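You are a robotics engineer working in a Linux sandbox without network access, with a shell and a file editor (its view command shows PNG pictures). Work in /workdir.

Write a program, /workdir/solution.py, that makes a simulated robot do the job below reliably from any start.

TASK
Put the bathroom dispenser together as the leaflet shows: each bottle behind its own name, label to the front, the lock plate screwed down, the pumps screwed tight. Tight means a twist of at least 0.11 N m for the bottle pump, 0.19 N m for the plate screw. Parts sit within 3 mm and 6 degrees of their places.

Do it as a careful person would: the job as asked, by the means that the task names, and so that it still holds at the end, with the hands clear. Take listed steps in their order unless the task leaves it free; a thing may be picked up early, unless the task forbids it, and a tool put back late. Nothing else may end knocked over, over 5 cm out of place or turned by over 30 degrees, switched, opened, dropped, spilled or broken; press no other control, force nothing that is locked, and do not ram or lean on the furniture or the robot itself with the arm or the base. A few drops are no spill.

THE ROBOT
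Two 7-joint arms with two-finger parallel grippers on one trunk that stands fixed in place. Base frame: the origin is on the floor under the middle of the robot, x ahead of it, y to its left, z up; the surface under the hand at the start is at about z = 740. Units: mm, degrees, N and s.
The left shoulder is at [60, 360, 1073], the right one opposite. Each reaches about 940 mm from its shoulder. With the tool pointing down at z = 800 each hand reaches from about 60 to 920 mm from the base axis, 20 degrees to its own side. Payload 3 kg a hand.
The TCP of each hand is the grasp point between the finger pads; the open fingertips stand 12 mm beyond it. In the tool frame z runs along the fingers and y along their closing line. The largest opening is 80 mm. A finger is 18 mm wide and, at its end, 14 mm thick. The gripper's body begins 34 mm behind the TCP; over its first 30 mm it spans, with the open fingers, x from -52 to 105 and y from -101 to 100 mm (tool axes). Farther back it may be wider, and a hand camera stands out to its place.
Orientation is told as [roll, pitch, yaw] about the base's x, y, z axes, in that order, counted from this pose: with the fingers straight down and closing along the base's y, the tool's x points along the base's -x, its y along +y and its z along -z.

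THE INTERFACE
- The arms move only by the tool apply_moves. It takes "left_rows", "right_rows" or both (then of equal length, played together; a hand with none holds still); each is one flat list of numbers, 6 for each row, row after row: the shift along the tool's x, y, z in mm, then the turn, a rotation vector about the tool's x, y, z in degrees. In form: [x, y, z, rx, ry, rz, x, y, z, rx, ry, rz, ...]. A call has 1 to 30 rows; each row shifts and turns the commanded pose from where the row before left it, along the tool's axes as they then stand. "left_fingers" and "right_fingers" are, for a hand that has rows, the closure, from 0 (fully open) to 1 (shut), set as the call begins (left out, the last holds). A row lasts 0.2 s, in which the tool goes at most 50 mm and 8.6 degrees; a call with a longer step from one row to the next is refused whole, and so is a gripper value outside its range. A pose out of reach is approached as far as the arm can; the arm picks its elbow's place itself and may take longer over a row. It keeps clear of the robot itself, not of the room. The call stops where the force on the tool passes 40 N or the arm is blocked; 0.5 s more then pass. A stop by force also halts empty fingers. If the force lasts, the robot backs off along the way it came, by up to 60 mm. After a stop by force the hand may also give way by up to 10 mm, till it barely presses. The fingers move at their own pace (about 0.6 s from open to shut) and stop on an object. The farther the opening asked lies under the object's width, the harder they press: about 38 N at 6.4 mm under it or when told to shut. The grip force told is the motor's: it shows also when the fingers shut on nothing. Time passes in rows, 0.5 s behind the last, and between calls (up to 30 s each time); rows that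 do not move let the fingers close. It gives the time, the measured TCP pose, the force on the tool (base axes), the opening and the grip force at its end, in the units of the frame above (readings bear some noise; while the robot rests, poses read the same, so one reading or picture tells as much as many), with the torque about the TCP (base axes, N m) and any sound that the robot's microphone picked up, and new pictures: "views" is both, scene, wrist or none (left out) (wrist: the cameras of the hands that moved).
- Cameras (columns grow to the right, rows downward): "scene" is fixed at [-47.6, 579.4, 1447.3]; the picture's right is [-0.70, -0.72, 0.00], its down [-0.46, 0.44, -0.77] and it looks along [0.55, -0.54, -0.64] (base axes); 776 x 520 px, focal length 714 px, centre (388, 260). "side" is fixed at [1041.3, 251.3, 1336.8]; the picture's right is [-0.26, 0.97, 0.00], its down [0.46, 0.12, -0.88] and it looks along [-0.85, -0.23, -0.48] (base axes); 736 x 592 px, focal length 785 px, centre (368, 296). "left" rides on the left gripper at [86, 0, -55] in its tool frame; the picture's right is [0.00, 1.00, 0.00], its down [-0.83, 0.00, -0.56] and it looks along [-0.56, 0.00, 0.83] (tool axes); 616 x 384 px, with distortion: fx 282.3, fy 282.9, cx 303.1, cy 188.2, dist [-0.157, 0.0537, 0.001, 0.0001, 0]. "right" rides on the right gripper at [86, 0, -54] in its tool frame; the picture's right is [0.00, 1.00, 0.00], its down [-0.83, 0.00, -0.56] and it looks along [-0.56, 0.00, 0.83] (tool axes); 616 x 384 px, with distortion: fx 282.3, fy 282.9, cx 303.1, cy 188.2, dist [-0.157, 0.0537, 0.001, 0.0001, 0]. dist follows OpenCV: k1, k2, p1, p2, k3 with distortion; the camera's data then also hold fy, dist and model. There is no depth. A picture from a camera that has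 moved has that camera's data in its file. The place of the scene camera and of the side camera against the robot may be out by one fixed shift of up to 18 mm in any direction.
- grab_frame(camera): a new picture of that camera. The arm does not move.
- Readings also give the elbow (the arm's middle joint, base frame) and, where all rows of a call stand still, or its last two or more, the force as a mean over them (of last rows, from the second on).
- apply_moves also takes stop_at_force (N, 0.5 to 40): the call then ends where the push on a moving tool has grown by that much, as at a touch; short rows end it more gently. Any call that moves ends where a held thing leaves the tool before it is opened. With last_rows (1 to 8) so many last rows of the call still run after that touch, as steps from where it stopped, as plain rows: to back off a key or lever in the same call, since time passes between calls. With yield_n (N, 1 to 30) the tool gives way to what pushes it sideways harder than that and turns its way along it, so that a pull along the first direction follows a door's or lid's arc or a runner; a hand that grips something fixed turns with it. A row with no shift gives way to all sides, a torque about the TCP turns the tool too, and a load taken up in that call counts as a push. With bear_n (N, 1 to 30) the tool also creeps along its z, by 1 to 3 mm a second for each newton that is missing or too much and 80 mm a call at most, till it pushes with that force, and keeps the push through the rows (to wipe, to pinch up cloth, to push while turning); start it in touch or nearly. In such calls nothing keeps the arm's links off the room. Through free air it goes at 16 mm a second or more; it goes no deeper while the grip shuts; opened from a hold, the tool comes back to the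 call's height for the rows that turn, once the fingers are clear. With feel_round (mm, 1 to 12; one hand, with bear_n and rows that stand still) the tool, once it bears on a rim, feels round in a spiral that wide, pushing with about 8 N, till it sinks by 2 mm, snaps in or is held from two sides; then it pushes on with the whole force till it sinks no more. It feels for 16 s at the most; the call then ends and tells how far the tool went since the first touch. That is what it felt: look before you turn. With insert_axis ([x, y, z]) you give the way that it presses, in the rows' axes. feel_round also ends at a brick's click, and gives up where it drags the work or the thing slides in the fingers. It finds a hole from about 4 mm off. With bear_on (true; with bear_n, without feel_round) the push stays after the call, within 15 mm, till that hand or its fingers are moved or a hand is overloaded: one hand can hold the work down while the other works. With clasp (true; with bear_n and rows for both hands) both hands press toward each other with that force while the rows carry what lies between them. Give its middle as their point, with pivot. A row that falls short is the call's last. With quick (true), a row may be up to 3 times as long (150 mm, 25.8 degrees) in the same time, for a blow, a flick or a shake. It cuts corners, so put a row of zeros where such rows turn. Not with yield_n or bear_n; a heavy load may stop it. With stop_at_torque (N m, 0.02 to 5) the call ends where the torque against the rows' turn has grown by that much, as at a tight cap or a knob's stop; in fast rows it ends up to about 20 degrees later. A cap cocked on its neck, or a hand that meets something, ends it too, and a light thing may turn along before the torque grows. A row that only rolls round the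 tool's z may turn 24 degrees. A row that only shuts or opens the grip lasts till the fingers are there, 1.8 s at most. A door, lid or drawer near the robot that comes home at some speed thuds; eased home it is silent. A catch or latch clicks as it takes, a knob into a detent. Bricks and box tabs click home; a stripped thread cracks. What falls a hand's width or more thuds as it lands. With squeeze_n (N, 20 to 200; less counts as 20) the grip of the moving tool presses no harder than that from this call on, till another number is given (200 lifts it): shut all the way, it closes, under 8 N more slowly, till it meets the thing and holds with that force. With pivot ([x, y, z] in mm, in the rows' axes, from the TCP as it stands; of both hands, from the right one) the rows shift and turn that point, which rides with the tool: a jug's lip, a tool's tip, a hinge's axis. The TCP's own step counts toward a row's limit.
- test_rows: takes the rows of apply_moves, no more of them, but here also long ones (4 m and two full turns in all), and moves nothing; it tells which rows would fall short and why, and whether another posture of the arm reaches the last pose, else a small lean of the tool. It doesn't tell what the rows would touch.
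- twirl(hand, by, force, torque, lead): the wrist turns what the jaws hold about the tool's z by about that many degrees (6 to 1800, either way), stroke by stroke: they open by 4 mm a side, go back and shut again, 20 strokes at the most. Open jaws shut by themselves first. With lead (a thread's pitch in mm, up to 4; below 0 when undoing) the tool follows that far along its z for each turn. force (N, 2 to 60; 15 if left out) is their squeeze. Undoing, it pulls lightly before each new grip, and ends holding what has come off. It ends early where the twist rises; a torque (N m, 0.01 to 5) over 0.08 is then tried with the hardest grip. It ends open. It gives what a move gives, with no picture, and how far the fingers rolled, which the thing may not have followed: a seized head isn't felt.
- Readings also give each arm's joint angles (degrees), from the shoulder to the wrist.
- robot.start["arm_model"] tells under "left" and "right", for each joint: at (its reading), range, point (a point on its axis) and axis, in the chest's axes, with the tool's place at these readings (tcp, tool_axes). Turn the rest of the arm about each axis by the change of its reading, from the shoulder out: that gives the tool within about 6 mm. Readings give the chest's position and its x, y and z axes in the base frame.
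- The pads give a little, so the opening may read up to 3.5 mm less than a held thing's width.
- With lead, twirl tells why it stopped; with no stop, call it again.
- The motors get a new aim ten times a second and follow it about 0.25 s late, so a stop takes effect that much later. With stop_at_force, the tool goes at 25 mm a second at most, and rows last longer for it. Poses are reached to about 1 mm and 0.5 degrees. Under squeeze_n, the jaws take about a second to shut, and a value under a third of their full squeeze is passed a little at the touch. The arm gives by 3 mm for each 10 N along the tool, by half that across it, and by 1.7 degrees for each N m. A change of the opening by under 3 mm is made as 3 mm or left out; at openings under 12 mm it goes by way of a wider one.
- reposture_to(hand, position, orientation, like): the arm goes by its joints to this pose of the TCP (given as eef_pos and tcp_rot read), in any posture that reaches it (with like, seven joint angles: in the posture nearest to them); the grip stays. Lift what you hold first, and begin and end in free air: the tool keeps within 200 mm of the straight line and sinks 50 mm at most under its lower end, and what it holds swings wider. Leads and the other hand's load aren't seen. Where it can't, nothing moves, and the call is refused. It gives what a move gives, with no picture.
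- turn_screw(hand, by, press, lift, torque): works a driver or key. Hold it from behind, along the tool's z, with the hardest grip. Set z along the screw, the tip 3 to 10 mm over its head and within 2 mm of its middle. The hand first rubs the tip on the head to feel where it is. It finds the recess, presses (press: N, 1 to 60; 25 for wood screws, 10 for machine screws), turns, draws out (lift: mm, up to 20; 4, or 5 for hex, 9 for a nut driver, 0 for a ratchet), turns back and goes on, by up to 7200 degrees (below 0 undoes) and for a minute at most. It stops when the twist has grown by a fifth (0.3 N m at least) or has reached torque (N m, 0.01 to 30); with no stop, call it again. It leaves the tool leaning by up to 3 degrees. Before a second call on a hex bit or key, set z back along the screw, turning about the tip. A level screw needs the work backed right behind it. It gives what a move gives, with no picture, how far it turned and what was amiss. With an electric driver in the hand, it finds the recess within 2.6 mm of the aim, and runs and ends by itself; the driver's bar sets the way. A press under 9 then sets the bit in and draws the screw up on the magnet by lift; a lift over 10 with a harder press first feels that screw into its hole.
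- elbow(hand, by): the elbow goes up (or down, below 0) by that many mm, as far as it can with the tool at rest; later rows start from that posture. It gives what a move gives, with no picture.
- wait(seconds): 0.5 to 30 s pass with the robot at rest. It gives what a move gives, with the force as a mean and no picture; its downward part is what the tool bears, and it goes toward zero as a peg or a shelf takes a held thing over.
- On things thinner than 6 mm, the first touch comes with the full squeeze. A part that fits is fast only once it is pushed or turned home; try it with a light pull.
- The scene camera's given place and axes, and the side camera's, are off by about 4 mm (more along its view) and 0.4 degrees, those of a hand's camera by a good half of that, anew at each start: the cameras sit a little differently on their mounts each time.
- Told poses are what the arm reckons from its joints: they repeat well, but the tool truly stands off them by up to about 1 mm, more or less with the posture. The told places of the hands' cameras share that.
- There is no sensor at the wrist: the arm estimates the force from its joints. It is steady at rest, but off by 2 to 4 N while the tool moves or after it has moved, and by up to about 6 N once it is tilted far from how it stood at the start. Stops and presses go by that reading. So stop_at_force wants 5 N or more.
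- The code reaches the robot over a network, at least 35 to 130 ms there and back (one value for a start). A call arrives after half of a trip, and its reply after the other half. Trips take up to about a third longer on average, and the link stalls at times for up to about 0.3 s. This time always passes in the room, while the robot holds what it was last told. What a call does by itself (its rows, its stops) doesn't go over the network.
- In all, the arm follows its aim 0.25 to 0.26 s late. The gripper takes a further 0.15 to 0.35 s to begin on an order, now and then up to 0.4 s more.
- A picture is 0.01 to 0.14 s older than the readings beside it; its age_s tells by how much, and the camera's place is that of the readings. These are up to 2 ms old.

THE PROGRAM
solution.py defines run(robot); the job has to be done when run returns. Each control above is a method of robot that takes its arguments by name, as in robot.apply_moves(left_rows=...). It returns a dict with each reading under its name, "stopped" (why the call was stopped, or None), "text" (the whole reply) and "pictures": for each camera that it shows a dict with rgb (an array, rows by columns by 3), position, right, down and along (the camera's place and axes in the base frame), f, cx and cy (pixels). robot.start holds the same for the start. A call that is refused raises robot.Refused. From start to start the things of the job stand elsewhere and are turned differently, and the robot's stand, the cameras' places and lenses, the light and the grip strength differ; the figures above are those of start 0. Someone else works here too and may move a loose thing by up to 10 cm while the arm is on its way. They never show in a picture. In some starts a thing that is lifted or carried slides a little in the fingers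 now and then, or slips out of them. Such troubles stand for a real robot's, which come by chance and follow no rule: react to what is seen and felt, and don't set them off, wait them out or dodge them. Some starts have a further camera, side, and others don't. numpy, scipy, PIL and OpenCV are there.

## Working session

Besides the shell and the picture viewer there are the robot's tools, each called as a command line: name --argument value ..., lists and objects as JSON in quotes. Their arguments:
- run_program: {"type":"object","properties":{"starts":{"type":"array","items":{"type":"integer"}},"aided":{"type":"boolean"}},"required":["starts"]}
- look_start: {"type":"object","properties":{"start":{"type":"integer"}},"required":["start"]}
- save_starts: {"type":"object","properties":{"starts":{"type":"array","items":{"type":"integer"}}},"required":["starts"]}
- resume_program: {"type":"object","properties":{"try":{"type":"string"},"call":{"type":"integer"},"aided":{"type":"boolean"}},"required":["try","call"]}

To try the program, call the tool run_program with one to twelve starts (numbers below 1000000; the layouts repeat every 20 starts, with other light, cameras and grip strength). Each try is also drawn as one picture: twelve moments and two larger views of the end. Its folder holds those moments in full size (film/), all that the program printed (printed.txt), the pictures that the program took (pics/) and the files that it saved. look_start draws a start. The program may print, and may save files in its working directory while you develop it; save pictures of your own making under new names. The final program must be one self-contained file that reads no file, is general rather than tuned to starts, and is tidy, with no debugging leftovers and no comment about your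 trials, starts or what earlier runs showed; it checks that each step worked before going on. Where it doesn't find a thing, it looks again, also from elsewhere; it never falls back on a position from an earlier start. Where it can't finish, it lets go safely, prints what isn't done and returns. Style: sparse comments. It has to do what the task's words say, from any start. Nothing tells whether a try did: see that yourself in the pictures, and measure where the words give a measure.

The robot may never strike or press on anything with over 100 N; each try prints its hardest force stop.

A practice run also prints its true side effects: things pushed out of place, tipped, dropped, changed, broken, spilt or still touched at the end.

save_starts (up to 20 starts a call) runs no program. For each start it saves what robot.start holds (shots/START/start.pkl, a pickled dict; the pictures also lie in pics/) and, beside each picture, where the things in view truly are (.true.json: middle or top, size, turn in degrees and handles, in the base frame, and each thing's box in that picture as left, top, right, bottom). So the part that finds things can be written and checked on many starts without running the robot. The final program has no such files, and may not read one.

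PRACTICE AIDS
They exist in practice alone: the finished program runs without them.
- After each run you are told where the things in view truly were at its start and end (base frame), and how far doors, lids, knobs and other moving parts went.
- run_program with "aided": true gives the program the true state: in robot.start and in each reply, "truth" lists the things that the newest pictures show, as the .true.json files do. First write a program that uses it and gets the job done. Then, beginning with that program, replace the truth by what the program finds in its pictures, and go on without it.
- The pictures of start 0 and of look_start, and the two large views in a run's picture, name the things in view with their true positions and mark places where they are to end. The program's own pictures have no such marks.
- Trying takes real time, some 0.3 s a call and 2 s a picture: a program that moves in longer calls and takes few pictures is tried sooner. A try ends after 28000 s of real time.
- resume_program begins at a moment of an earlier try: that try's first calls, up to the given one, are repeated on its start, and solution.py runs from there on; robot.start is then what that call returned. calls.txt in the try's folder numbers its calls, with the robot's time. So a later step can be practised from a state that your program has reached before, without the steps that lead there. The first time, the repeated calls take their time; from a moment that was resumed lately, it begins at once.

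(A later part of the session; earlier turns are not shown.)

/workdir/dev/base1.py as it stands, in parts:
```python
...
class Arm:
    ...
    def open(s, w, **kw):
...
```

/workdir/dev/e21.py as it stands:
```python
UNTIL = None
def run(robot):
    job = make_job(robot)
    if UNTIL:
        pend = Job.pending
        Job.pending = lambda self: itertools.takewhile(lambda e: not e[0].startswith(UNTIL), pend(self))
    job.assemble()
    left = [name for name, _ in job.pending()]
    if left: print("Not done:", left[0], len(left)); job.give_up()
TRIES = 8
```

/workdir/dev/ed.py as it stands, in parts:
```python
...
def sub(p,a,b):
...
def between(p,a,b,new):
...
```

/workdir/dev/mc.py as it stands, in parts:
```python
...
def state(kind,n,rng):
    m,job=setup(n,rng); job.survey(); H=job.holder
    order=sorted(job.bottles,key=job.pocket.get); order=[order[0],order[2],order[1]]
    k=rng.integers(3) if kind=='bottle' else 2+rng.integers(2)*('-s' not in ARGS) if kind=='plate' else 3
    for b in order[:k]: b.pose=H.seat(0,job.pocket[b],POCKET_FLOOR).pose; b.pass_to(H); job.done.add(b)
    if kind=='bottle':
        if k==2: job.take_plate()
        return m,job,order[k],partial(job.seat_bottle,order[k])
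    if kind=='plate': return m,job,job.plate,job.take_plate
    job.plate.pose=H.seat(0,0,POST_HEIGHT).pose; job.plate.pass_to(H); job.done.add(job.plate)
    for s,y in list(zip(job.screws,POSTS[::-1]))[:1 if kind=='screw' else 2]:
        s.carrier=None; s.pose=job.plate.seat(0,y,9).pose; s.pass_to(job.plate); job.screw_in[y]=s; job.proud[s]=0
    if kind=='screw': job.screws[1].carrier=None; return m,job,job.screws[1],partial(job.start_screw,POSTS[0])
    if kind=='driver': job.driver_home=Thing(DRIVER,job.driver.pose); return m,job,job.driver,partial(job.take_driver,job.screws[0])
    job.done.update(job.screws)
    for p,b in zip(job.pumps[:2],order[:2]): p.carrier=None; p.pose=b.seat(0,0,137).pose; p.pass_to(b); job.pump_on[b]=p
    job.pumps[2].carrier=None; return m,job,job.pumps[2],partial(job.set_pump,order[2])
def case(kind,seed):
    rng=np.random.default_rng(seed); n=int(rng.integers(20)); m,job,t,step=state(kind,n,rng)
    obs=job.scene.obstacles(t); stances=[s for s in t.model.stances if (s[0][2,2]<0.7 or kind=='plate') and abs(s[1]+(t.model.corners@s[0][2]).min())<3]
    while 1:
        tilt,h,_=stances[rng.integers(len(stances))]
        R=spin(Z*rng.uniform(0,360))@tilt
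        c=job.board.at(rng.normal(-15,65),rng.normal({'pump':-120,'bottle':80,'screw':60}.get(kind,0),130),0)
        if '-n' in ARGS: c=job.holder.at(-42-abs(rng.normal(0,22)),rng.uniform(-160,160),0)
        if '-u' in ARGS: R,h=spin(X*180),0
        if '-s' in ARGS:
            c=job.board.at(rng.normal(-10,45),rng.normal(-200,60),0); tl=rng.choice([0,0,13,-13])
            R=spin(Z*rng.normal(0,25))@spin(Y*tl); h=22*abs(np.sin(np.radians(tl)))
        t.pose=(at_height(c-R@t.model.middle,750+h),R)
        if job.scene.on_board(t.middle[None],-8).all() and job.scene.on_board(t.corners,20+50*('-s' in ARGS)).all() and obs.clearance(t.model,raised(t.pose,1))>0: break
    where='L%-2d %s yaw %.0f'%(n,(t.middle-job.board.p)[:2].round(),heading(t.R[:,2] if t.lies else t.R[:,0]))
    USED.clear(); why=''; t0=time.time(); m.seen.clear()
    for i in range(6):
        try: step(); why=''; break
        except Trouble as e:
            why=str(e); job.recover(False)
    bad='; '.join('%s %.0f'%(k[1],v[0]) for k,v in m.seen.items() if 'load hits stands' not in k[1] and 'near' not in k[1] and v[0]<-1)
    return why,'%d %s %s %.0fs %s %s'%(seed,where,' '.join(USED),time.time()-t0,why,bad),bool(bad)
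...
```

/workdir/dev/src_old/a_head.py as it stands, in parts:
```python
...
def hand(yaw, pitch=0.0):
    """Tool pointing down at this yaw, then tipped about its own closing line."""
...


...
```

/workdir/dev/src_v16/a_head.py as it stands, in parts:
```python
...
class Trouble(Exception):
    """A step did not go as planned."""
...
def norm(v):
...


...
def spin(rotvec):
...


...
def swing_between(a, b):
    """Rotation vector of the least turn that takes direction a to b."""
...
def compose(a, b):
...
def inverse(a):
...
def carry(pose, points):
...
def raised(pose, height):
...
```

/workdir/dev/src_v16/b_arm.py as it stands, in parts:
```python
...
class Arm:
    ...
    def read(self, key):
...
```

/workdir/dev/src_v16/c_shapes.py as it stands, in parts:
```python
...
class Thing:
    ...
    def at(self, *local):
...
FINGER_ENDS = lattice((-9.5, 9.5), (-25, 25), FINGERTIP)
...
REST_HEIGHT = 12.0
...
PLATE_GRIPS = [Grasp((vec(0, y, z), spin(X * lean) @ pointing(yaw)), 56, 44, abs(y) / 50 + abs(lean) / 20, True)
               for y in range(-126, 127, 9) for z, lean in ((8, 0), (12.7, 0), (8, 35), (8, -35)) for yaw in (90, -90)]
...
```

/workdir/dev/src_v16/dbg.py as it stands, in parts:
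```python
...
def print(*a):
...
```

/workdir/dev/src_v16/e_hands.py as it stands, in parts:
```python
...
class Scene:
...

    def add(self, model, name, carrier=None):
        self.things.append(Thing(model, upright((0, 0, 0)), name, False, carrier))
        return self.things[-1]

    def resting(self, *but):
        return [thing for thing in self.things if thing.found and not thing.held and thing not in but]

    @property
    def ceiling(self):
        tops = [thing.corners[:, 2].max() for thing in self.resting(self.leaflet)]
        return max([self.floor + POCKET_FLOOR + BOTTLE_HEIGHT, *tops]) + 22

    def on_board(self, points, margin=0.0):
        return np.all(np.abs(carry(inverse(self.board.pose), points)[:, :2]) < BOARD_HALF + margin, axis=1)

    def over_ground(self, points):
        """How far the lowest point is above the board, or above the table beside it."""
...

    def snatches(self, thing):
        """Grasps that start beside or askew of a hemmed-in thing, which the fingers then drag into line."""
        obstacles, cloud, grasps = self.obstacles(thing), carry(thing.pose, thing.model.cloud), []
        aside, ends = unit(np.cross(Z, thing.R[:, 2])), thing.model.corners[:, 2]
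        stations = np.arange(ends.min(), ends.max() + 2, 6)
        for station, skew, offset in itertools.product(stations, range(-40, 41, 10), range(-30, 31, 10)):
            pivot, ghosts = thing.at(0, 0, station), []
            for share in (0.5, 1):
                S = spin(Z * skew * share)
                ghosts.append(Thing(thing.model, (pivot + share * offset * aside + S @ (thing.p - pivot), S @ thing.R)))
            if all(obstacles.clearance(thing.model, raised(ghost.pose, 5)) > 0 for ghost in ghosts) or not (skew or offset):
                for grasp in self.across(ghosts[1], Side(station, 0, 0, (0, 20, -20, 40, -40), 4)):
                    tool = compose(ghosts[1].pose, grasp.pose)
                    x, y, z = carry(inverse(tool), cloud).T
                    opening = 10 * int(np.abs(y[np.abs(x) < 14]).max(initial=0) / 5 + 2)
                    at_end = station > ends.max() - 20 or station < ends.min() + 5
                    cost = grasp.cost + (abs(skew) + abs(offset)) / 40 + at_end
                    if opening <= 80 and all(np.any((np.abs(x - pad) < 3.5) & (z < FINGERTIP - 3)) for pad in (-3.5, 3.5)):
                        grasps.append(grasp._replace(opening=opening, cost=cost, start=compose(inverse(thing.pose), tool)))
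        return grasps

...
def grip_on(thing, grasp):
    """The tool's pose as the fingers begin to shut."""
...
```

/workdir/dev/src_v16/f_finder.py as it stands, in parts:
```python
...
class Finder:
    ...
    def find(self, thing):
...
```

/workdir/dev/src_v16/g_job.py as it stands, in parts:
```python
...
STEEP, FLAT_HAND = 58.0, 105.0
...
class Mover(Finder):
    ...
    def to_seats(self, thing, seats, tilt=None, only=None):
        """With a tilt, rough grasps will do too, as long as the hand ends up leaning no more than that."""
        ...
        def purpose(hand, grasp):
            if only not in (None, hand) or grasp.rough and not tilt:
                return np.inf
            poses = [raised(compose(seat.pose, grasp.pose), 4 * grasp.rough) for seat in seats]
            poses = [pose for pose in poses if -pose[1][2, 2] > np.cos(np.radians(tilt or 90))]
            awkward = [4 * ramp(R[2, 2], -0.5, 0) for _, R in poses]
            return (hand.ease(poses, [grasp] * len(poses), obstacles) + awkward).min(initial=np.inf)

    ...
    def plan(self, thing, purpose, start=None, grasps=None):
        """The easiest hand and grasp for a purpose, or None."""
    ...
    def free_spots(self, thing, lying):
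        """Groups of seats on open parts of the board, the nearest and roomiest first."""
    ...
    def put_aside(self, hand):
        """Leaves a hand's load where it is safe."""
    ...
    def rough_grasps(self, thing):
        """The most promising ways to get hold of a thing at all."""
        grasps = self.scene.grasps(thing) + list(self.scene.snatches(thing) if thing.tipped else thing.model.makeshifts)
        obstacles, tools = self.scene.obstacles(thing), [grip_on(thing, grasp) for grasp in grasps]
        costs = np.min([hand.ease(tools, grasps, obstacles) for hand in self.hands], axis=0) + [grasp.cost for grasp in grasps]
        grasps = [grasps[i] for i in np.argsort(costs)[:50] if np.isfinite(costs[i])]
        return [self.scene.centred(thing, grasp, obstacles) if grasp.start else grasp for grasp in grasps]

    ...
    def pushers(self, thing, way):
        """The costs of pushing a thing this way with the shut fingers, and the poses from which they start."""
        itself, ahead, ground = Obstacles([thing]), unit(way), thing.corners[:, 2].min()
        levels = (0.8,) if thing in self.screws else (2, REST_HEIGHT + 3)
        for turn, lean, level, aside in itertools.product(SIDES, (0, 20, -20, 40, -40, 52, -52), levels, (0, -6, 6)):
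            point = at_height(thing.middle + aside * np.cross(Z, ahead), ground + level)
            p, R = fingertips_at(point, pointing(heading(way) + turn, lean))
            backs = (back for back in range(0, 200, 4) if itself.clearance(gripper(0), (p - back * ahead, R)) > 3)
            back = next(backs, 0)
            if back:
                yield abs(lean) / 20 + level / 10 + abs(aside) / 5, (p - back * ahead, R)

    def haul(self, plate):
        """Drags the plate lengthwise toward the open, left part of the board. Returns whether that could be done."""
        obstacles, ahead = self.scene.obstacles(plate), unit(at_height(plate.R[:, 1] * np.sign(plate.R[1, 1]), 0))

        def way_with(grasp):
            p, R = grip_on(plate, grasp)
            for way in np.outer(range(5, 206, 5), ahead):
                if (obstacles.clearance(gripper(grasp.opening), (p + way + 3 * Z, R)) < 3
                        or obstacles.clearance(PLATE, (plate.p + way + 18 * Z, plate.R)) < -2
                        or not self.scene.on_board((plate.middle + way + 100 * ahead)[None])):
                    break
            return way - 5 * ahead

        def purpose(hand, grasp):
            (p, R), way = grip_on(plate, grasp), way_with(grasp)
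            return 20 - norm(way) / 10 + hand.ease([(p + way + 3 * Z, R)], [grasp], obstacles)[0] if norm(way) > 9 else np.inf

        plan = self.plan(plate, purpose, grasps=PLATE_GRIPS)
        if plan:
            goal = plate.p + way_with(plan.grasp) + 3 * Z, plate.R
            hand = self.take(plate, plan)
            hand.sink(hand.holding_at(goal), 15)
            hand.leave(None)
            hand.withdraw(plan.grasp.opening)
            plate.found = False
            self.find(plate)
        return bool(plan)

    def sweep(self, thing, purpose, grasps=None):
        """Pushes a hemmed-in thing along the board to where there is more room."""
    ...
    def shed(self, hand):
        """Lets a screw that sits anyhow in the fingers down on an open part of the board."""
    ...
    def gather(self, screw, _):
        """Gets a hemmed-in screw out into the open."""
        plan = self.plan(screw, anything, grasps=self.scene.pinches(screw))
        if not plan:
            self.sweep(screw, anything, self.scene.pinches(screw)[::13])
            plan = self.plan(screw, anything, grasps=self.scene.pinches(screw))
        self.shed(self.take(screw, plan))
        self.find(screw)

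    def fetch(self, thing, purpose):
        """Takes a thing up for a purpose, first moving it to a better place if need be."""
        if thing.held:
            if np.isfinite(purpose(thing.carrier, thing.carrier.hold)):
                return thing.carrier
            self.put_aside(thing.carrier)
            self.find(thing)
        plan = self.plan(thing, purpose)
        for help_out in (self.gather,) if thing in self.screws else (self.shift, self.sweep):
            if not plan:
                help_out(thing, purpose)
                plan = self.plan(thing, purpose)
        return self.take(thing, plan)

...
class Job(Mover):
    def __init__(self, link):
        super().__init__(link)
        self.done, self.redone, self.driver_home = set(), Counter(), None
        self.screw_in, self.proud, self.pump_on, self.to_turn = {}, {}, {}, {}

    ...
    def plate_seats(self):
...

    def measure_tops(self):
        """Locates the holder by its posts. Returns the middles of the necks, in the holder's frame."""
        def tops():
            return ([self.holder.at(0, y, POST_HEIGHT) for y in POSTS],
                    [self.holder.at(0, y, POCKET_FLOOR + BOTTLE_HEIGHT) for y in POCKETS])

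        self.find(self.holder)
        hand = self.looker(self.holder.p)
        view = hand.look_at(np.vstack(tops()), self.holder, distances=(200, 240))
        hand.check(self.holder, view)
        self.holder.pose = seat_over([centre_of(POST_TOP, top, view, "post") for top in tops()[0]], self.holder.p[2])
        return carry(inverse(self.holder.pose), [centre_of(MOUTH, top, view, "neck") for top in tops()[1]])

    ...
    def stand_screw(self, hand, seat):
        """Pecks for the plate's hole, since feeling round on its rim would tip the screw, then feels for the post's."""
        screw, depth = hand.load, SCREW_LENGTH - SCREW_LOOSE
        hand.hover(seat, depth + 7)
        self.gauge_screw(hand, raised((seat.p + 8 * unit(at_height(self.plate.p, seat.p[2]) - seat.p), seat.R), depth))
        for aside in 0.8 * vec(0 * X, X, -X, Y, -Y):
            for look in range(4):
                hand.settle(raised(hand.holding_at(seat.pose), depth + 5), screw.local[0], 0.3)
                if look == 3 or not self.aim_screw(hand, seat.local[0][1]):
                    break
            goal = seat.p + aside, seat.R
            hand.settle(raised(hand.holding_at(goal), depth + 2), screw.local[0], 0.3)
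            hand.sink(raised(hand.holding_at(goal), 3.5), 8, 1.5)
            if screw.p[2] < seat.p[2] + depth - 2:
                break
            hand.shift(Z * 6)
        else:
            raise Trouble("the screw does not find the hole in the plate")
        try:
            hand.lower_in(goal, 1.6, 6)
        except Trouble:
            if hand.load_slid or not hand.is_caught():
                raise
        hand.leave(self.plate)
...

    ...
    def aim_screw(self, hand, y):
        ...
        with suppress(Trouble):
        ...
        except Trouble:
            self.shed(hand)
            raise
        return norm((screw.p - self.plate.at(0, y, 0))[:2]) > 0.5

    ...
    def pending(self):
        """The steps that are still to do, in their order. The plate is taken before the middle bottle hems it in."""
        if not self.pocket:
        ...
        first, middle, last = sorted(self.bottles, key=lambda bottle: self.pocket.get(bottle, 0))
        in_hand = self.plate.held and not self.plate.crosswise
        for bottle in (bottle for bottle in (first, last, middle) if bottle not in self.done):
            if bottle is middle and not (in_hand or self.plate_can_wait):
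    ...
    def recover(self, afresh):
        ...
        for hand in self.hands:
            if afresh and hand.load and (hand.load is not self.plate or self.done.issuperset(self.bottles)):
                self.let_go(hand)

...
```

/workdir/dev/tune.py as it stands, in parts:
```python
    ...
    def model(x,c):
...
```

```bash
cd /workdir; sed -n 278,292p runs/075_start124/calls.txt | cut -c1-220; grep -ah "is_caught -> True" -A2 runs/05[136]_*/log.txt runs/069_*/log.txt runs/072_*/log.txt runs/075_*/log.txt | sed 's/ q \[.*//; s/  */ /g' | cut -c1-140 | head -40; grep -n "is_caught" dev/src/dbg.py
```

```text
278 490.4 s apply_moves
279 492.0 s apply_moves
280 493.2 s apply_moves
281 494.4 s apply_moves
282 496.0 s apply_moves
283 497.1 s apply_moves
284 498.7 s apply_moves
285 499.9 s apply_moves
286 501.5 s apply_moves
287 502.5 s apply_moves
288 505.3 s apply_moves
289 506.1 s apply_moves
290 507.0 s apply_moves
291 507.8 s apply_moves
292 508.7 s apply_moves
1657 is_caught -> True r [664. -69.4 905.5] [0.1, -0.2, -75.2] F [-1.2, -1.4, -0.4] Tz -0.06 w 32.4
1662 is_caught -> False r [663.6 -69.1 911.2] [0.0, -0.3, -40.3] F [-0.6, 1.1, -3.0] Tz -0.06 w 32.4
1663 # hover call 983
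--
1626 is_caught -> True l [562.7 69.3 905.7] [0.1, -0.1, -42.3] F [2.2, 1.4, -0.3] Tz 0.01 w 32.3
1630 is_caught -> False l [562.5 69.6 911.1] [-0.2, 0.1, -7.2] F [-0.9, -0.6, -2.4] Tz 0.06 w 32.3
1631 # hover call 1011
--
1954 is_caught -> True l [565. 0.6 905.4] [-0.1, 0.2, -5.4] F [0.5, 1.7, -0.2] Tz -0.11 w 32.2
1958 is_caught -> False l [564.9 0.9 911.3] [-0.1, 0.4, 29.4] F [-1.2, -0.5, -0.5] Tz -0.19 w 32.2
1959 # hover call 1072
--
 497 is_caught -> True l [460.9 121.9 893.9] [0.7, -0.3, -58.4] F [-1.7, 2.3, -1.5] Tz -0.1 w 8.1
 502 is_caught -> False l [460.6 121.4 899.7] [0.6, -0.4, -23.3] F [1.3, -0.4, -1.7] Tz -0.12 w 8.1
 502 # hover call 287
--
2183 is_caught -> True r [510.6 -30.2 905.6] [0.3, 0.3, -11.7] F [-0.7, 4.3, -2.7] Tz 0.08 w 32.3
2188 is_caught -> False r [511. -30.5 911.2] [0.5, 0.7, 23.2] F [1.2, 1.0, -1.3] Tz -0.15 w 32.3
2189 # hover call 1236
78:traced(Hand, "close_on", "lower", "is_caught", state=True)
```

```bash
cd /workdir; python - <<'E'
exec(open('/workdir/dev/ed.py').read())
import inspect; print(open('/workdir/dev/ed.py').read())
E
grep -n "stand_up\|take_plate\|plate_can_wait\|only=" dev/src/*.py dev/mock.py dev/mc.py dev/*.sh
```

```text
D='/workdir/dev/src/'
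def sub(p,a,b):
    s=open(D+p).read(); assert a in s,(p,a); open(D+p,'w').write(s.replace(a,b))
def between(p,a,b,new):
    s=open(D+p).read(); i=s.index(a); j=s.index(b,i+1) if b else len(s); open(D+p,'w').write(s[:i]+new+s[j:])

dev/src/dbg.py:80:traced(Mover, "hand_over", "set_down", "fetch", "shift", "sweep", "gather", "shed", "shed", "stand_up", "put_aside")
dev/src/dbg.py:81:traced(Job, "seat_bottle", "lay_plate", "take_plate", "take_driver", "return_driver", "start_screw", "true_plate", "run_down", "tighten_screw", "set_pump", "tighten_pump")
dev/src/g_job.py:34:    def to_seats(self, thing, seats, tilt=None, only=None):
dev/src/g_job.py:126:    def stand_up(self, thing, stops, tilt):
dev/src/g_job.py:348:            self.stand_up(bottle, sum(itertools.islice(self.free_spots(bottle, False), 4), []), STEEP)
dev/src/g_job.py:366:    def plate_can_wait(self):
dev/src/g_job.py:370:    def take_plate(self):
dev/src/g_job.py:374:        purpose = self.to_seats(plate, seats, only=self.right)
dev/src/g_job.py:375:        if not (plate.held or self.plate_can_wait or self.plan(plate, purpose)):
dev/src/g_job.py:377:        if not self.plate_can_wait:
dev/src/g_job.py:712:            self.stand_up(pump, turned(seat), FLAT_HAND)
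dev/src/g_job.py:779:            if bottle is middle and not (in_hand or self.plate_can_wait):
dev/src/g_job.py:780:                yield "take the lock plate", self.take_plate
dev/mock.py:80:for name in 'seat_bottle take_plate lay_plate start_screw take_driver return_driver tighten_screw set_pump tighten_pump hand_over'.split():
dev/mc.py:6:for name in ('shift','sweep','stand_up','gather'):
dev/mc.py:18:        if k==2: job.take_plate()
dev/mc.py:20:    if kind=='plate': return m,job,job.plate,job.take_plate
dev/sum.sh:3:for d in /workdir/runs/$1*; do echo "--- $(basename $d)"; grep -E "PRINT|INJECT|heard: (thud|cra)|Error|passed|blocked| # (shift|stand_up|put_aside)" $d/log.txt | cut -c1-${W:-125} | head -${N:-14}; done
```

```bash
cd /workdir; sed -i 's/stand_up/move_to/g; s/take_plate/lay_plate_aside/g' dev/src/*.py dev/mock.py dev/mc.py dev/sum.sh; python - <<'E'
exec(open('/workdir/dev/ed.py').read())
f='g_job.py'
sub(f,"def to_seats(self, thing, seats, tilt=None, only=None):","def to_seats(self, thing, seats, tilt=None):")
sub(f,"if only not in (None, hand) or grasp.rough and not tilt:","if grasp.rough and not tilt:")
between(f,"    @property\n    def plate_can_wait","    def measure_tops",'''    def lay_plate_aside(self):
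        """Takes the plate to the open part of the board, before the middle bottle hems it in."""
        def is_aside(place):
            return (place.p - self.holder.p)[1] > 170

        plate, onward = self.plate, self.to_seats(self.plate, self.plate_seats())
        self.find(plate)
        if plate.held or not is_aside(plate):
            groups = itertools.islice((stops for stops in self.free_spots(plate, False) if is_aside(stops[0])), 10)
            plans = ((self.plan(plate, onward, stop.pose), stop) for stop in itertools.chain(*groups))
            costs = {stop: plan.cost + norm(stop.p - plate.p) / 100 for plan, stop in plans if plan}
            if costs:
                self.move_to(plate, sorted(costs, key=costs.get)[:8], STEEP)
            elif plate.held:
                self.put_aside(plate.carrier)
        self.plate_aside = True

''')
sub(f,"self.done, self.redone, self.driver_home = set(), Counter(), None","self.done, self.redone, self.driver_home, self.plate_aside = set(), Counter(), None, False")
sub(f,'''        """The steps that are still to do, in their order. The plate is taken before the middle bottle hems it in."""''','''        """The steps that are still to do, in their order."""''')
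sub(f,"        in_hand = self.plate.held and not self.plate.crosswise\n","")
sub(f,'''            if bottle is middle and not (in_hand or self.plate_can_wait):
                yield "take the lock plate", self.lay_plate_aside''','''            if bottle is middle and not self.plate_aside:
                yield "lay the lock plate aside", self.lay_plate_aside''')
sub(f,"if afresh and hand.load and (hand.load is not self.plate or self.done.issuperset(self.bottles)):","if afresh and hand.load:")
# screws
sub(f,'''        else:
            raise Trouble("the screw does not find the hole in the plate")''','''        else:
            self.shed(hand)
            raise Trouble("the screw does not find the hole in the plate")''')
sub(f,"levels = (0.8,) if thing in self.screws else (2, REST_HEIGHT + 3)","levels = (0.8 if thing.lies else 12,) if thing in self.screws else (2, REST_HEIGHT + 3)")
sub(f,'''        self.find(screw)
        if screw.carrier is not self.plate or''','''        self.find(screw)
        if not (screw.carrier or screw.lies):
            self.topple(screw)
        if screw.carrier is not self.plate or''')
sub(f,'''    def fetch(self, thing, purpose):''','''    def topple(self, screw):
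        """Pushes over a screw that stands on its head."""
        self.sweep(screw, anything)
        screw.found = False
        self.find(screw)

    def fetch(self, thing, purpose):''')
# level grips
sub(f,"plan = self.plan(plate, purpose, grasps=PLATE_GRIPS)","plan = self.plan(plate, purpose, grasps=self.scene.levelled(plate, PLATE_GRIPS))")
sub(f,"grasps = self.scene.grasps(thing) + list(self.scene.snatches(thing) if thing.tipped else thing.model.makeshifts)",
"makeshifts = self.scene.snatches(thing) if thing.tipped else self.scene.levelled(thing, thing.model.makeshifts)\n        grasps = self.scene.grasps(thing) + makeshifts")
sub('e_hands.py',"    def snatches(self, thing):",'''    def levelled(self, thing, grasps):
        """The grasps, and if the thing lies a little askew, the same with the hand turned as if it did not."""
        swing, grasps = swing_between(thing.R[:, 2], Z), list(grasps)
        for grasp in grasps[:len(grasps) * (3 < norm(swing) < 32)]:
            p, R = grip_on(thing, grasp)
            tool = p, spin(swing) @ R
            tool = raised(tool, max(0, 0.6 - self.over_ground(carry(tool, FINGER_ENDS))))
            grasps.append(grasp._replace(pose=compose(inverse(thing.pose), tool), cost=grasp.cost + 0.5))
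        return grasps

    def snatches(self, thing):''')
E
dev/mk.sh; (timeout 550 python dev/mock.py 0 1 2 3 4 5 6 7 8 9 > /tmp/m1.txt 2>&1 &) ; timeout 550 python dev/mock.py 10 11 12 13 14 15 16 17 18 19 > /tmp/m2.txt 2>&1; sleep 15; cat /tmp/m1.txt /tmp/m2.txt | cut -c1-330
```

```text
2833 solution.py
L0 (428, 50) 61s lotion:r4.1 shampo:r2.9 lock p:r1.3 shower:l0.1 lock p:r2.9 screw:r3.4 screw:r4.3 screwd:l0.5 pump:r0.0 pump:l0.6 pump:l0.9
     lay_plate: right hand hits shower gel bottle -0; start_screw: right load hits stands -0; hand_over: hands near 13; set_pump: right load hits stands -6; set_pump: left load hits stands -6
L1 (428, -100) 43s lotion:r1.6 shampo:r0.7 lock p:l1.2 shower:l0.4 lock p:r2.2 screw:r3.9 screw:r3.8 screwd:l1.1 pump:r0.0 pump:l2.9 pump:r1.4
     lay_plate: right load hits shampoo bottle -2; lay_plate: right load hits shower gel bottle -2; lay_plate: right load hits lotion bottle -2; lay_plate: right hand hits shower gel bottle -0; start_screw: right load hits stands -0; hand_over: hands near 13; set_pump: right load hits stands -6; set_pump: left load hits stands -
L2 (378, -100) 39s lotion:r0.4 shampo:r0.7 lock p:l1.8 shower:r0.9 lock p:r2.5 screw:r4.1 screw:r4.0 screwd:l1.1 pump:r0.6 pump:l2.9 pump:r4.2
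     lay_plate: right hand hits shower gel bottle -0; start_screw: right load hits stands -0; hand_over: hands near 13; set_pump: right load hits stands -6; set_pump: left load hits stands -6
L3 (378, -50) 36s lotion:r1.6 shampo:r0.9 lock p:r1.6 shower:l0.3 lock p:r2.5 screw:r3.9 screw:r4.0 screwd:l0.9 pump:r0.4 pump:l1.1 pump:l2.5
     lay_plate: right hand hits shower gel bottle -0; start_screw: right load hits stands -0; hand_over: hands near 13; set_pump: right load hits stands -6; set_pump: left load hits stands -6
src:234: UserWarning: Gimbal lock detected. Setting third angle to zero since it is not possible to uniquely determine all angles.
L4 (378, 0) 39s lotion:r0.8 shampo:r2.8 lock p:r1.4 shower:l0.3 lock p:r2.6 screw:r3.8 screw:r1.0 screw:r5.3 screwd:l0.7 pump:r0.1 pump:l0.8 pump:l2.5
     lay_plate: right hand hits shower gel bottle -0; start_screw: right load hits stands -0; hand_over: hands near 13; set_pump: right load hits stands -6; set_pump: left load hits stands -6
L5 (478, 0) 37s lotion:l0.3 shampo:l1.6 lock p:r0.9 shower:l0.0 lock p:r2.6 screw:r3.4 screw:r3.9 screwd:l0.7 pump:r0.0 pump:r0.6 pump:r0.5
     lay_plate: right hand hits shower gel bottle -0; start_screw: right load hits stands -0; hand_over: hands near 13; set_pump: right load hits stands -6
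Could not tighten the pump on the shampoo bottle: the pump was not gripped well.
Could not tighten the pump on the shampoo bottle: the pump was not gripped well.
Could not tighten the pump on the shampoo bottle: the pump was not gripped well.
Could not tighten the pump on the shampoo bottle: the pump was not gripped well.
Could not tighten the pump on the shampoo bottle: the pump was not gripped well.
Could not tighten the pump on the shampoo bottle: the pump was not gripped well.
Could not tighten the pump on the shampoo bottle: the pump was not gripped well.
Could not tighten the pump on the shampoo bottle: the pump was not gripped well.
Could not tighten the pump on the shampoo bottle: the pump was not gripped well.
Could not tighten the pump on the shampoo bottle: the pump was not gripped well.
Could not tighten the pump on the shampoo bottle: the pump was not gripped well.
Could not tighten the pump on the shampoo bottle: the pump was not gripped well.
Could not tighten the pump on the shampoo bottle: the pump was not gripped well.
Could not tighten the pump on the shampoo bottle: the pump was not gripped well.
L6 (478, 50) 43s lotion:l0.2 shampo:l1.5 lock p:r1.0 shower:l0.0 lock p:l2.9 screw:r3.4 screw:r4.3 screwd:l0.5 pump:r0.0 pump:r0.3 pump:r0.5
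     lay_plate: left hand hits shower gel bottle -0; start_screw: right load hits stands -0; hand_over: hands near 13; set_pump: right load hits stands -6
L7 (428, -100) 39s lotion:r0.4 shampo:r0.7 lock p:l1.2 shower:l0.4 lock p:r2.2 screw:r3.9 screw:r3.8 screwd:l1.1 pump:r0.0 pump:l2.9 pump:r1.4
     lay_plate: right hand hits shower gel bottle -0; start_screw: right load hits stands -0; hand_over: hands near 13; set_pump: right load hits stands -6; set_pump: left load hits stands -6
L8 (478, -50) 38s lotion:l0.4 shampo:r1.0 lock p:l0.9 shower:l0.2 lock p:r2.4 screw:r3.5 screw:r3.6 screwd:l0.9 pump:r0.0 pump:r0.9 pump:r0.5
     lay_plate: right hand hits shower gel bottle -0; start_screw: right load hits stands -0; hand_over: hands near 13; set_pump: right load hits stands -6
L9 (528, -100) 38s lotion:r0.4 shampo:l0.9 lock p:l0.5 shower:l0.4 lock p:r2.2 screw:r3.4 screw:r7.7 screwd:l1.1 pump:r0.0 pump:r0.1 pump:r0.0
     lay_plate: right load hits shampoo bottle -2; lay_plate: right load hits shower gel bottle -2; lay_plate: right load hits lotion bottle -2; lay_plate: right hand hits shower gel bottle -0; start_screw: right load hits stands -0; hand_over: hands near 13; set_pump: right load hits stands -6
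src:234: UserWarning: Gimbal lock detected. Setting third angle to zero since it is not possible to uniquely determine all angles.
L10 (428, -50) 54s lotion:r0.6 shampo:r1.1 lock p:r1.3 shower:l0.2 lock p:r2.4 screw:r8.0 screw:r0.9 screw:l5.9 screw:l4.3 screwd:l0.9 pump:r0.0 pump:l1.1 pump:r1.5
     lay_plate: right hand hits shower gel bottle -0; start_screw: right load hits lock plate -2; hand_over: hands near 13; set_pump: right load hits stands -6; set_pump: left load hits stands -6
L11 (478, -100) 43s lotion:r0.4 shampo:l0.6 lock p:l0.9 shower:l0.4 lock p:r2.2 screw:r3.6 screw:r3.6 screwd:l1.1 pump:r0.0 pump:r1.1 pump:r0.4
     lay_plate: right hand hits shower gel bottle -0; start_screw: right load hits stands -0; hand_over: hands near 13; set_pump: right load hits stands -6
L12 (428, -100) 37s lotion:r0.3 shampo:r0.7 lock p:l1.2 shower:l0.4 lock p:r2.2 screw:r3.9 screw:r3.8 screwd:l1.1 pump:r0.0 pump:l2.9 pump:r1.4
     lay_plate: right load hits shampoo bottle -2; lay_plate: right load hits shower gel bottle -2; lay_plate: right load hits lotion bottle -2; lay_plate: right hand hits shower gel bottle -0; start_screw: right load hits stands -0; hand_over: hands near 13; set_pump: right load hits stands -6; set_pump: left load hits stands -
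L13 (478, -100) 38s lotion:r0.3 shampo:l0.5 lock p:l0.9 shower:l0.4 lock p:r2.2 screw:r3.6 screw:r3.6 screwd:l1.1 pump:r0.0 pump:r1.1 pump:r0.4
     lay_plate: right hand hits shower gel bottle -0; start_screw: right load hits stands -0; hand_over: hands near 13; set_pump: right load hits stands -6
L14 (478, -150) 38s lotion:r0.2 shampo:l0.5 lock p:l0.8 shower:r0.5 lock p:r2.0 screw:r3.9 screw:r3.6 screwd:l1.2 pump:r0.0 pump:r1.2 pump:r0.2
     lay_plate: right hand hits shower gel bottle -0; start_screw: right load hits stands -0; hand_over: hands near 13; set_pump: right load hits stands -6
L15 (478, 0) 36s lotion:l0.3 shampo:l1.4 lock p:r0.9 shower:l0.3 lock p:r2.6 screw:r3.4 screw:r7.9 screwd:l0.7 pump:r0.0 pump:r0.5 pump:r0.5
     lay_plate: right hand hits shower gel bottle -0; start_screw: right load hits stands -0; hand_over: hands near 13; set_pump: right load hits stands -6
L16 (478, -50) 36s lotion:l0.4 shampo:r1.0 lock p:l0.9 shower:l0.2 lock p:r2.4 screw:r3.5 screw:r3.6 screwd:l0.9 pump:r0.0 pump:r0.9 pump:r0.5
     lay_plate: right hand hits shower gel bottle -0; start_screw: right load hits stands -0; hand_over: hands near 13; set_pump: right load hits stands -6
L17 (578, 0) 49s lotion:l0.3 shampo:l0.0 lock p:l0.2 shower:l5.6 lock p:l2.1 screw:r3.3 screw:l0.8 screw:r5.3 screwd:l0.7 screwd:r1.9 pump:r0.0 pump:r0.0 pump:r0.3
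     seat_bottle: left hand hits lotion bottle -0; lay_plate: left load hits shampoo bottle -2; lay_plate: left load hits shower gel bottle -2; lay_plate: left load hits lotion bottle -2; lay_plate: left hand hits shower gel bottle -0; start_screw: right load hits stands -0; hand_over: hands near 13; set_pump: right load hits st
L18 (528, -150) 38s lotion:r0.2 shampo:l0.3 lock p:l0.6 shower:r0.5 lock p:r2.0 screw:r3.6 screw:r3.3 screwd:l1.2 pump:r0.0 pump:r0.2 pump:r0.0
     lay_plate: right hand hits shower gel bottle -0; start_screw: right load hits stands -0; hand_over: hands near 13; set_pump: right load hits stands -6
L19 (528, -150) 38s lotion:r1.2 shampo:l0.3 lock p:l0.6 shower:r0.5 lock p:r2.0 screw:r3.6 screw:r3.3 screwd:l1.2 pump:r0.0 pump:r0.2 pump:r0.0
     lay_plate: right load hits shampoo bottle -2; lay_plate: right load hits shower gel bottle -2; lay_plate: right load hits lotion bottle -2; lay_plate: right hand hits shower gel bottle -0; start_screw: right load hits stands -0; hand_over: hands near 13; set_pump: right load hits stands -6
```

```bash
cd /workdir; python - <<'E'
s=open('dev/mc.py').read()
s=s.replace("if kind=='plate': return m,job,job.plate,job.lay_plate_aside","if kind=='plate': return m,job,job.plate,job.lay_plate_aside if k==2 else job.lay_plate")
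s=s.replace("2+rng.integers(2)*('-s' not in ARGS) if","(3 if '-f' in ARGS else 2+rng.integers(2)*('-s' not in ARGS)) if")
s=s.replace("""        if '-s' in ARGS:""","""        if '-f' in ARGS:
            c=job.board.at(rng.normal(-5,25),rng.normal(20,50),0); tl=rng.choice([0,0,13,-13])
            R=spin(Z*rng.normal(0,12))@spin(Y*tl); h=22*abs(np.sin(np.radians(tl)))+12*(rng.random()<0.6)
        if '-s' in ARGS:""")
s=s.replace("if 'load hits stands' not in k[1] and","if 'load hits stands' not in k[1] and not (k[0]=='lay_plate' and 'bottle' in k[1] and 'load' in k[1] and v[0]>-3) and")
open('dev/mc.py','w').write(s)
E
(L=1 timeout 550 python dev/mock.py 1 17 > /tmp/m1.txt 2>&1; timeout 400 python dev/mc.py plate 16 100 -f -v >> /tmp/m1.txt 2>&1) & timeout 500 python dev/mc.py plate 24 0 -f -v > /tmp/m2.txt 2>&1; wait; grep -v "^seat_b\|^set_p\|^start_s\|^hand_o\|^tight\|^return" /tmp/m1.txt /tmp/m2.txt -h | cut -c1-200
```

```text
L1 (428, -100) 41s lotion:r1.6 shampo:r0.7 lock p:l1.2 shower:l0.4 lock p:r2.2 screw:r3.9 screw:r3.8 screwd:l1.1 pump:r0.0 pump:l2.9 pump:r1.4
     lay_plate: right load hits shampoo bottle -2; lay_plate: right load hits shower gel bottle -2; lay_plate: right load hits lotion bottle -2; lay_plate: right hand hits shower gel bottle -0; start_
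L17 (578, 0) 49s lotion:l0.3 shampo:l0.0 lock p:l0.2 shower:l5.6 lock p:l2.1 screw:r3.3 screw:l0.8 screw:l4.0 screwd:l0.7 screwd:r1.9 pump:r0.0 pump:r0.0 pump:r0.3
     seat_bottle: left hand hits lotion bottle -0; lay_plate: left load hits shampoo bottle -2; lay_plate: left load hits shower gel bottle -2; lay_plate: left load hits lotion bottle -2; lay_plate: l
100 L15 [-30. -50.] yaw -3 sh 20s  
101 L6  [-13.  38.] yaw 21 sh 44s  
102 L8  [-20.  63.] yaw -1 sh 13s  
103 L11 [-38.  -8.] yaw -10 sh 12s  
104 L14 [-15.  16.] yaw 9 sh 14s  
105 L5  [-11.  73.] yaw 1 sh 20s  
106 L10 [ 19. -56.] yaw 14 sh- sw- sh- sw- sh- sw- sh- sw- sh- sw- sh- sw- 83s no hand can get at the lock plate 
107 L2  [ 9. -6.] yaw -1 sh- sw sh- sw sh- sw 37s  right hand hits lock plate -3; left load hits pump -1
108 L0  [-6. 42.] yaw 6 sh 10s  
109 L11 [14. 39.] yaw -3 sh- sw 5s  
110 L11 [11.  6.] yaw -1 sh- sw 7s  left hand hits lock plate -2
111 L9  [-28.  41.] yaw 7 sh 21s  
112 L3  [-29. 131.] yaw -12 sh 19s  
113 L5  [-13.  44.] yaw -3 sh- sw 5s  
114 L3  [25. 30.] yaw -5 sh- sw 4s  
115 L12 [ -5. -25.] yaw 0 sh- sw sh- sw 18s  
plate fails 1 of 16 sweeps 6
0 L17 [ 4. 85.] yaw 11 sh 14s  
1 L9  [ 6. -7.] yaw 7 sh- sw 5s  
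2 L16 [ 0. 34.] yaw -2 sh- sw 5s  
3 L16 [-16.   9.] yaw -24 sh 13s  
4 L14 [-46.  20.] yaw -7 sh 42s  
5 L13 [23. 25.] yaw -7 sh- sw 4s  
6 L8  [-32. -22.] yaw -7  2s  
7 L18 [ 4. 25.] yaw -0 sh- sw 6s  
8 L14 [-6. 63.] yaw -8 sh- sw 5s  
9 L8  [-0. -5.] yaw -11 sh- sw sh- sw sh- sw sh- sw sh- sw sh- sw 38s no hand can get at the lock plate right hand hits lock plate -3
10 L15 [-2. 62.] yaw 10 sh 26s  
11 L2  [-12.  -6.] yaw 7 sh- sw 4s  
12 L12 [  7. -76.] yaw -11 sh 29s  
13 L17 [-11.  56.] yaw -6 sh 11s  
14 L3  [-27.  39.] yaw -1 sh- sw 6s  
15 L18 [ 5. -6.] yaw 6 sh- sw 5s  
16 L10 [23. 49.] yaw 4 sh- sw 5s  
17 L14 [ 18. -81.] yaw 7 sh- sw 8s  
18 L17 [18.  2.] yaw 7 sh- sw sh- sw sh- sw- sh- sw- sh- sw- sh- sw- 74s no hand can get at the lock plate left hand hits lock plate -3
19 L11 [ 12. -53.] yaw 7 sh- sw sh- sw- sh- sw- sh- sw- sh- sw- sh- sw- 61s no hand can get at the lock plate left hand hits lock plate -3
20 L17 [-23.  26.] yaw -3 sh- sw 4s  
21 L6  [ -6. -20.] yaw -10 sh- sw sh- sw sh- sw 15s  
22 L15 [ -0. -46.] yaw 10 sh- sw sh- sw 18s  right hand hits lock plate -2; left load hits pump -1
23 L0  [  6. -86.] yaw 11 sh- sw sh- sw sh- sw sh 60s  
plate fails 3 of 24 sweeps 17
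```

```bash
cd /workdir; dev/mk.sh; python dev/unused.py; dev/mk.sh dev/src/dbg.py dev/e21.py
```

```text
2833 solution.py
unused var search score
unused arg anything hand
unused arg anything grasp
undefined set()
3027 solution.py
```

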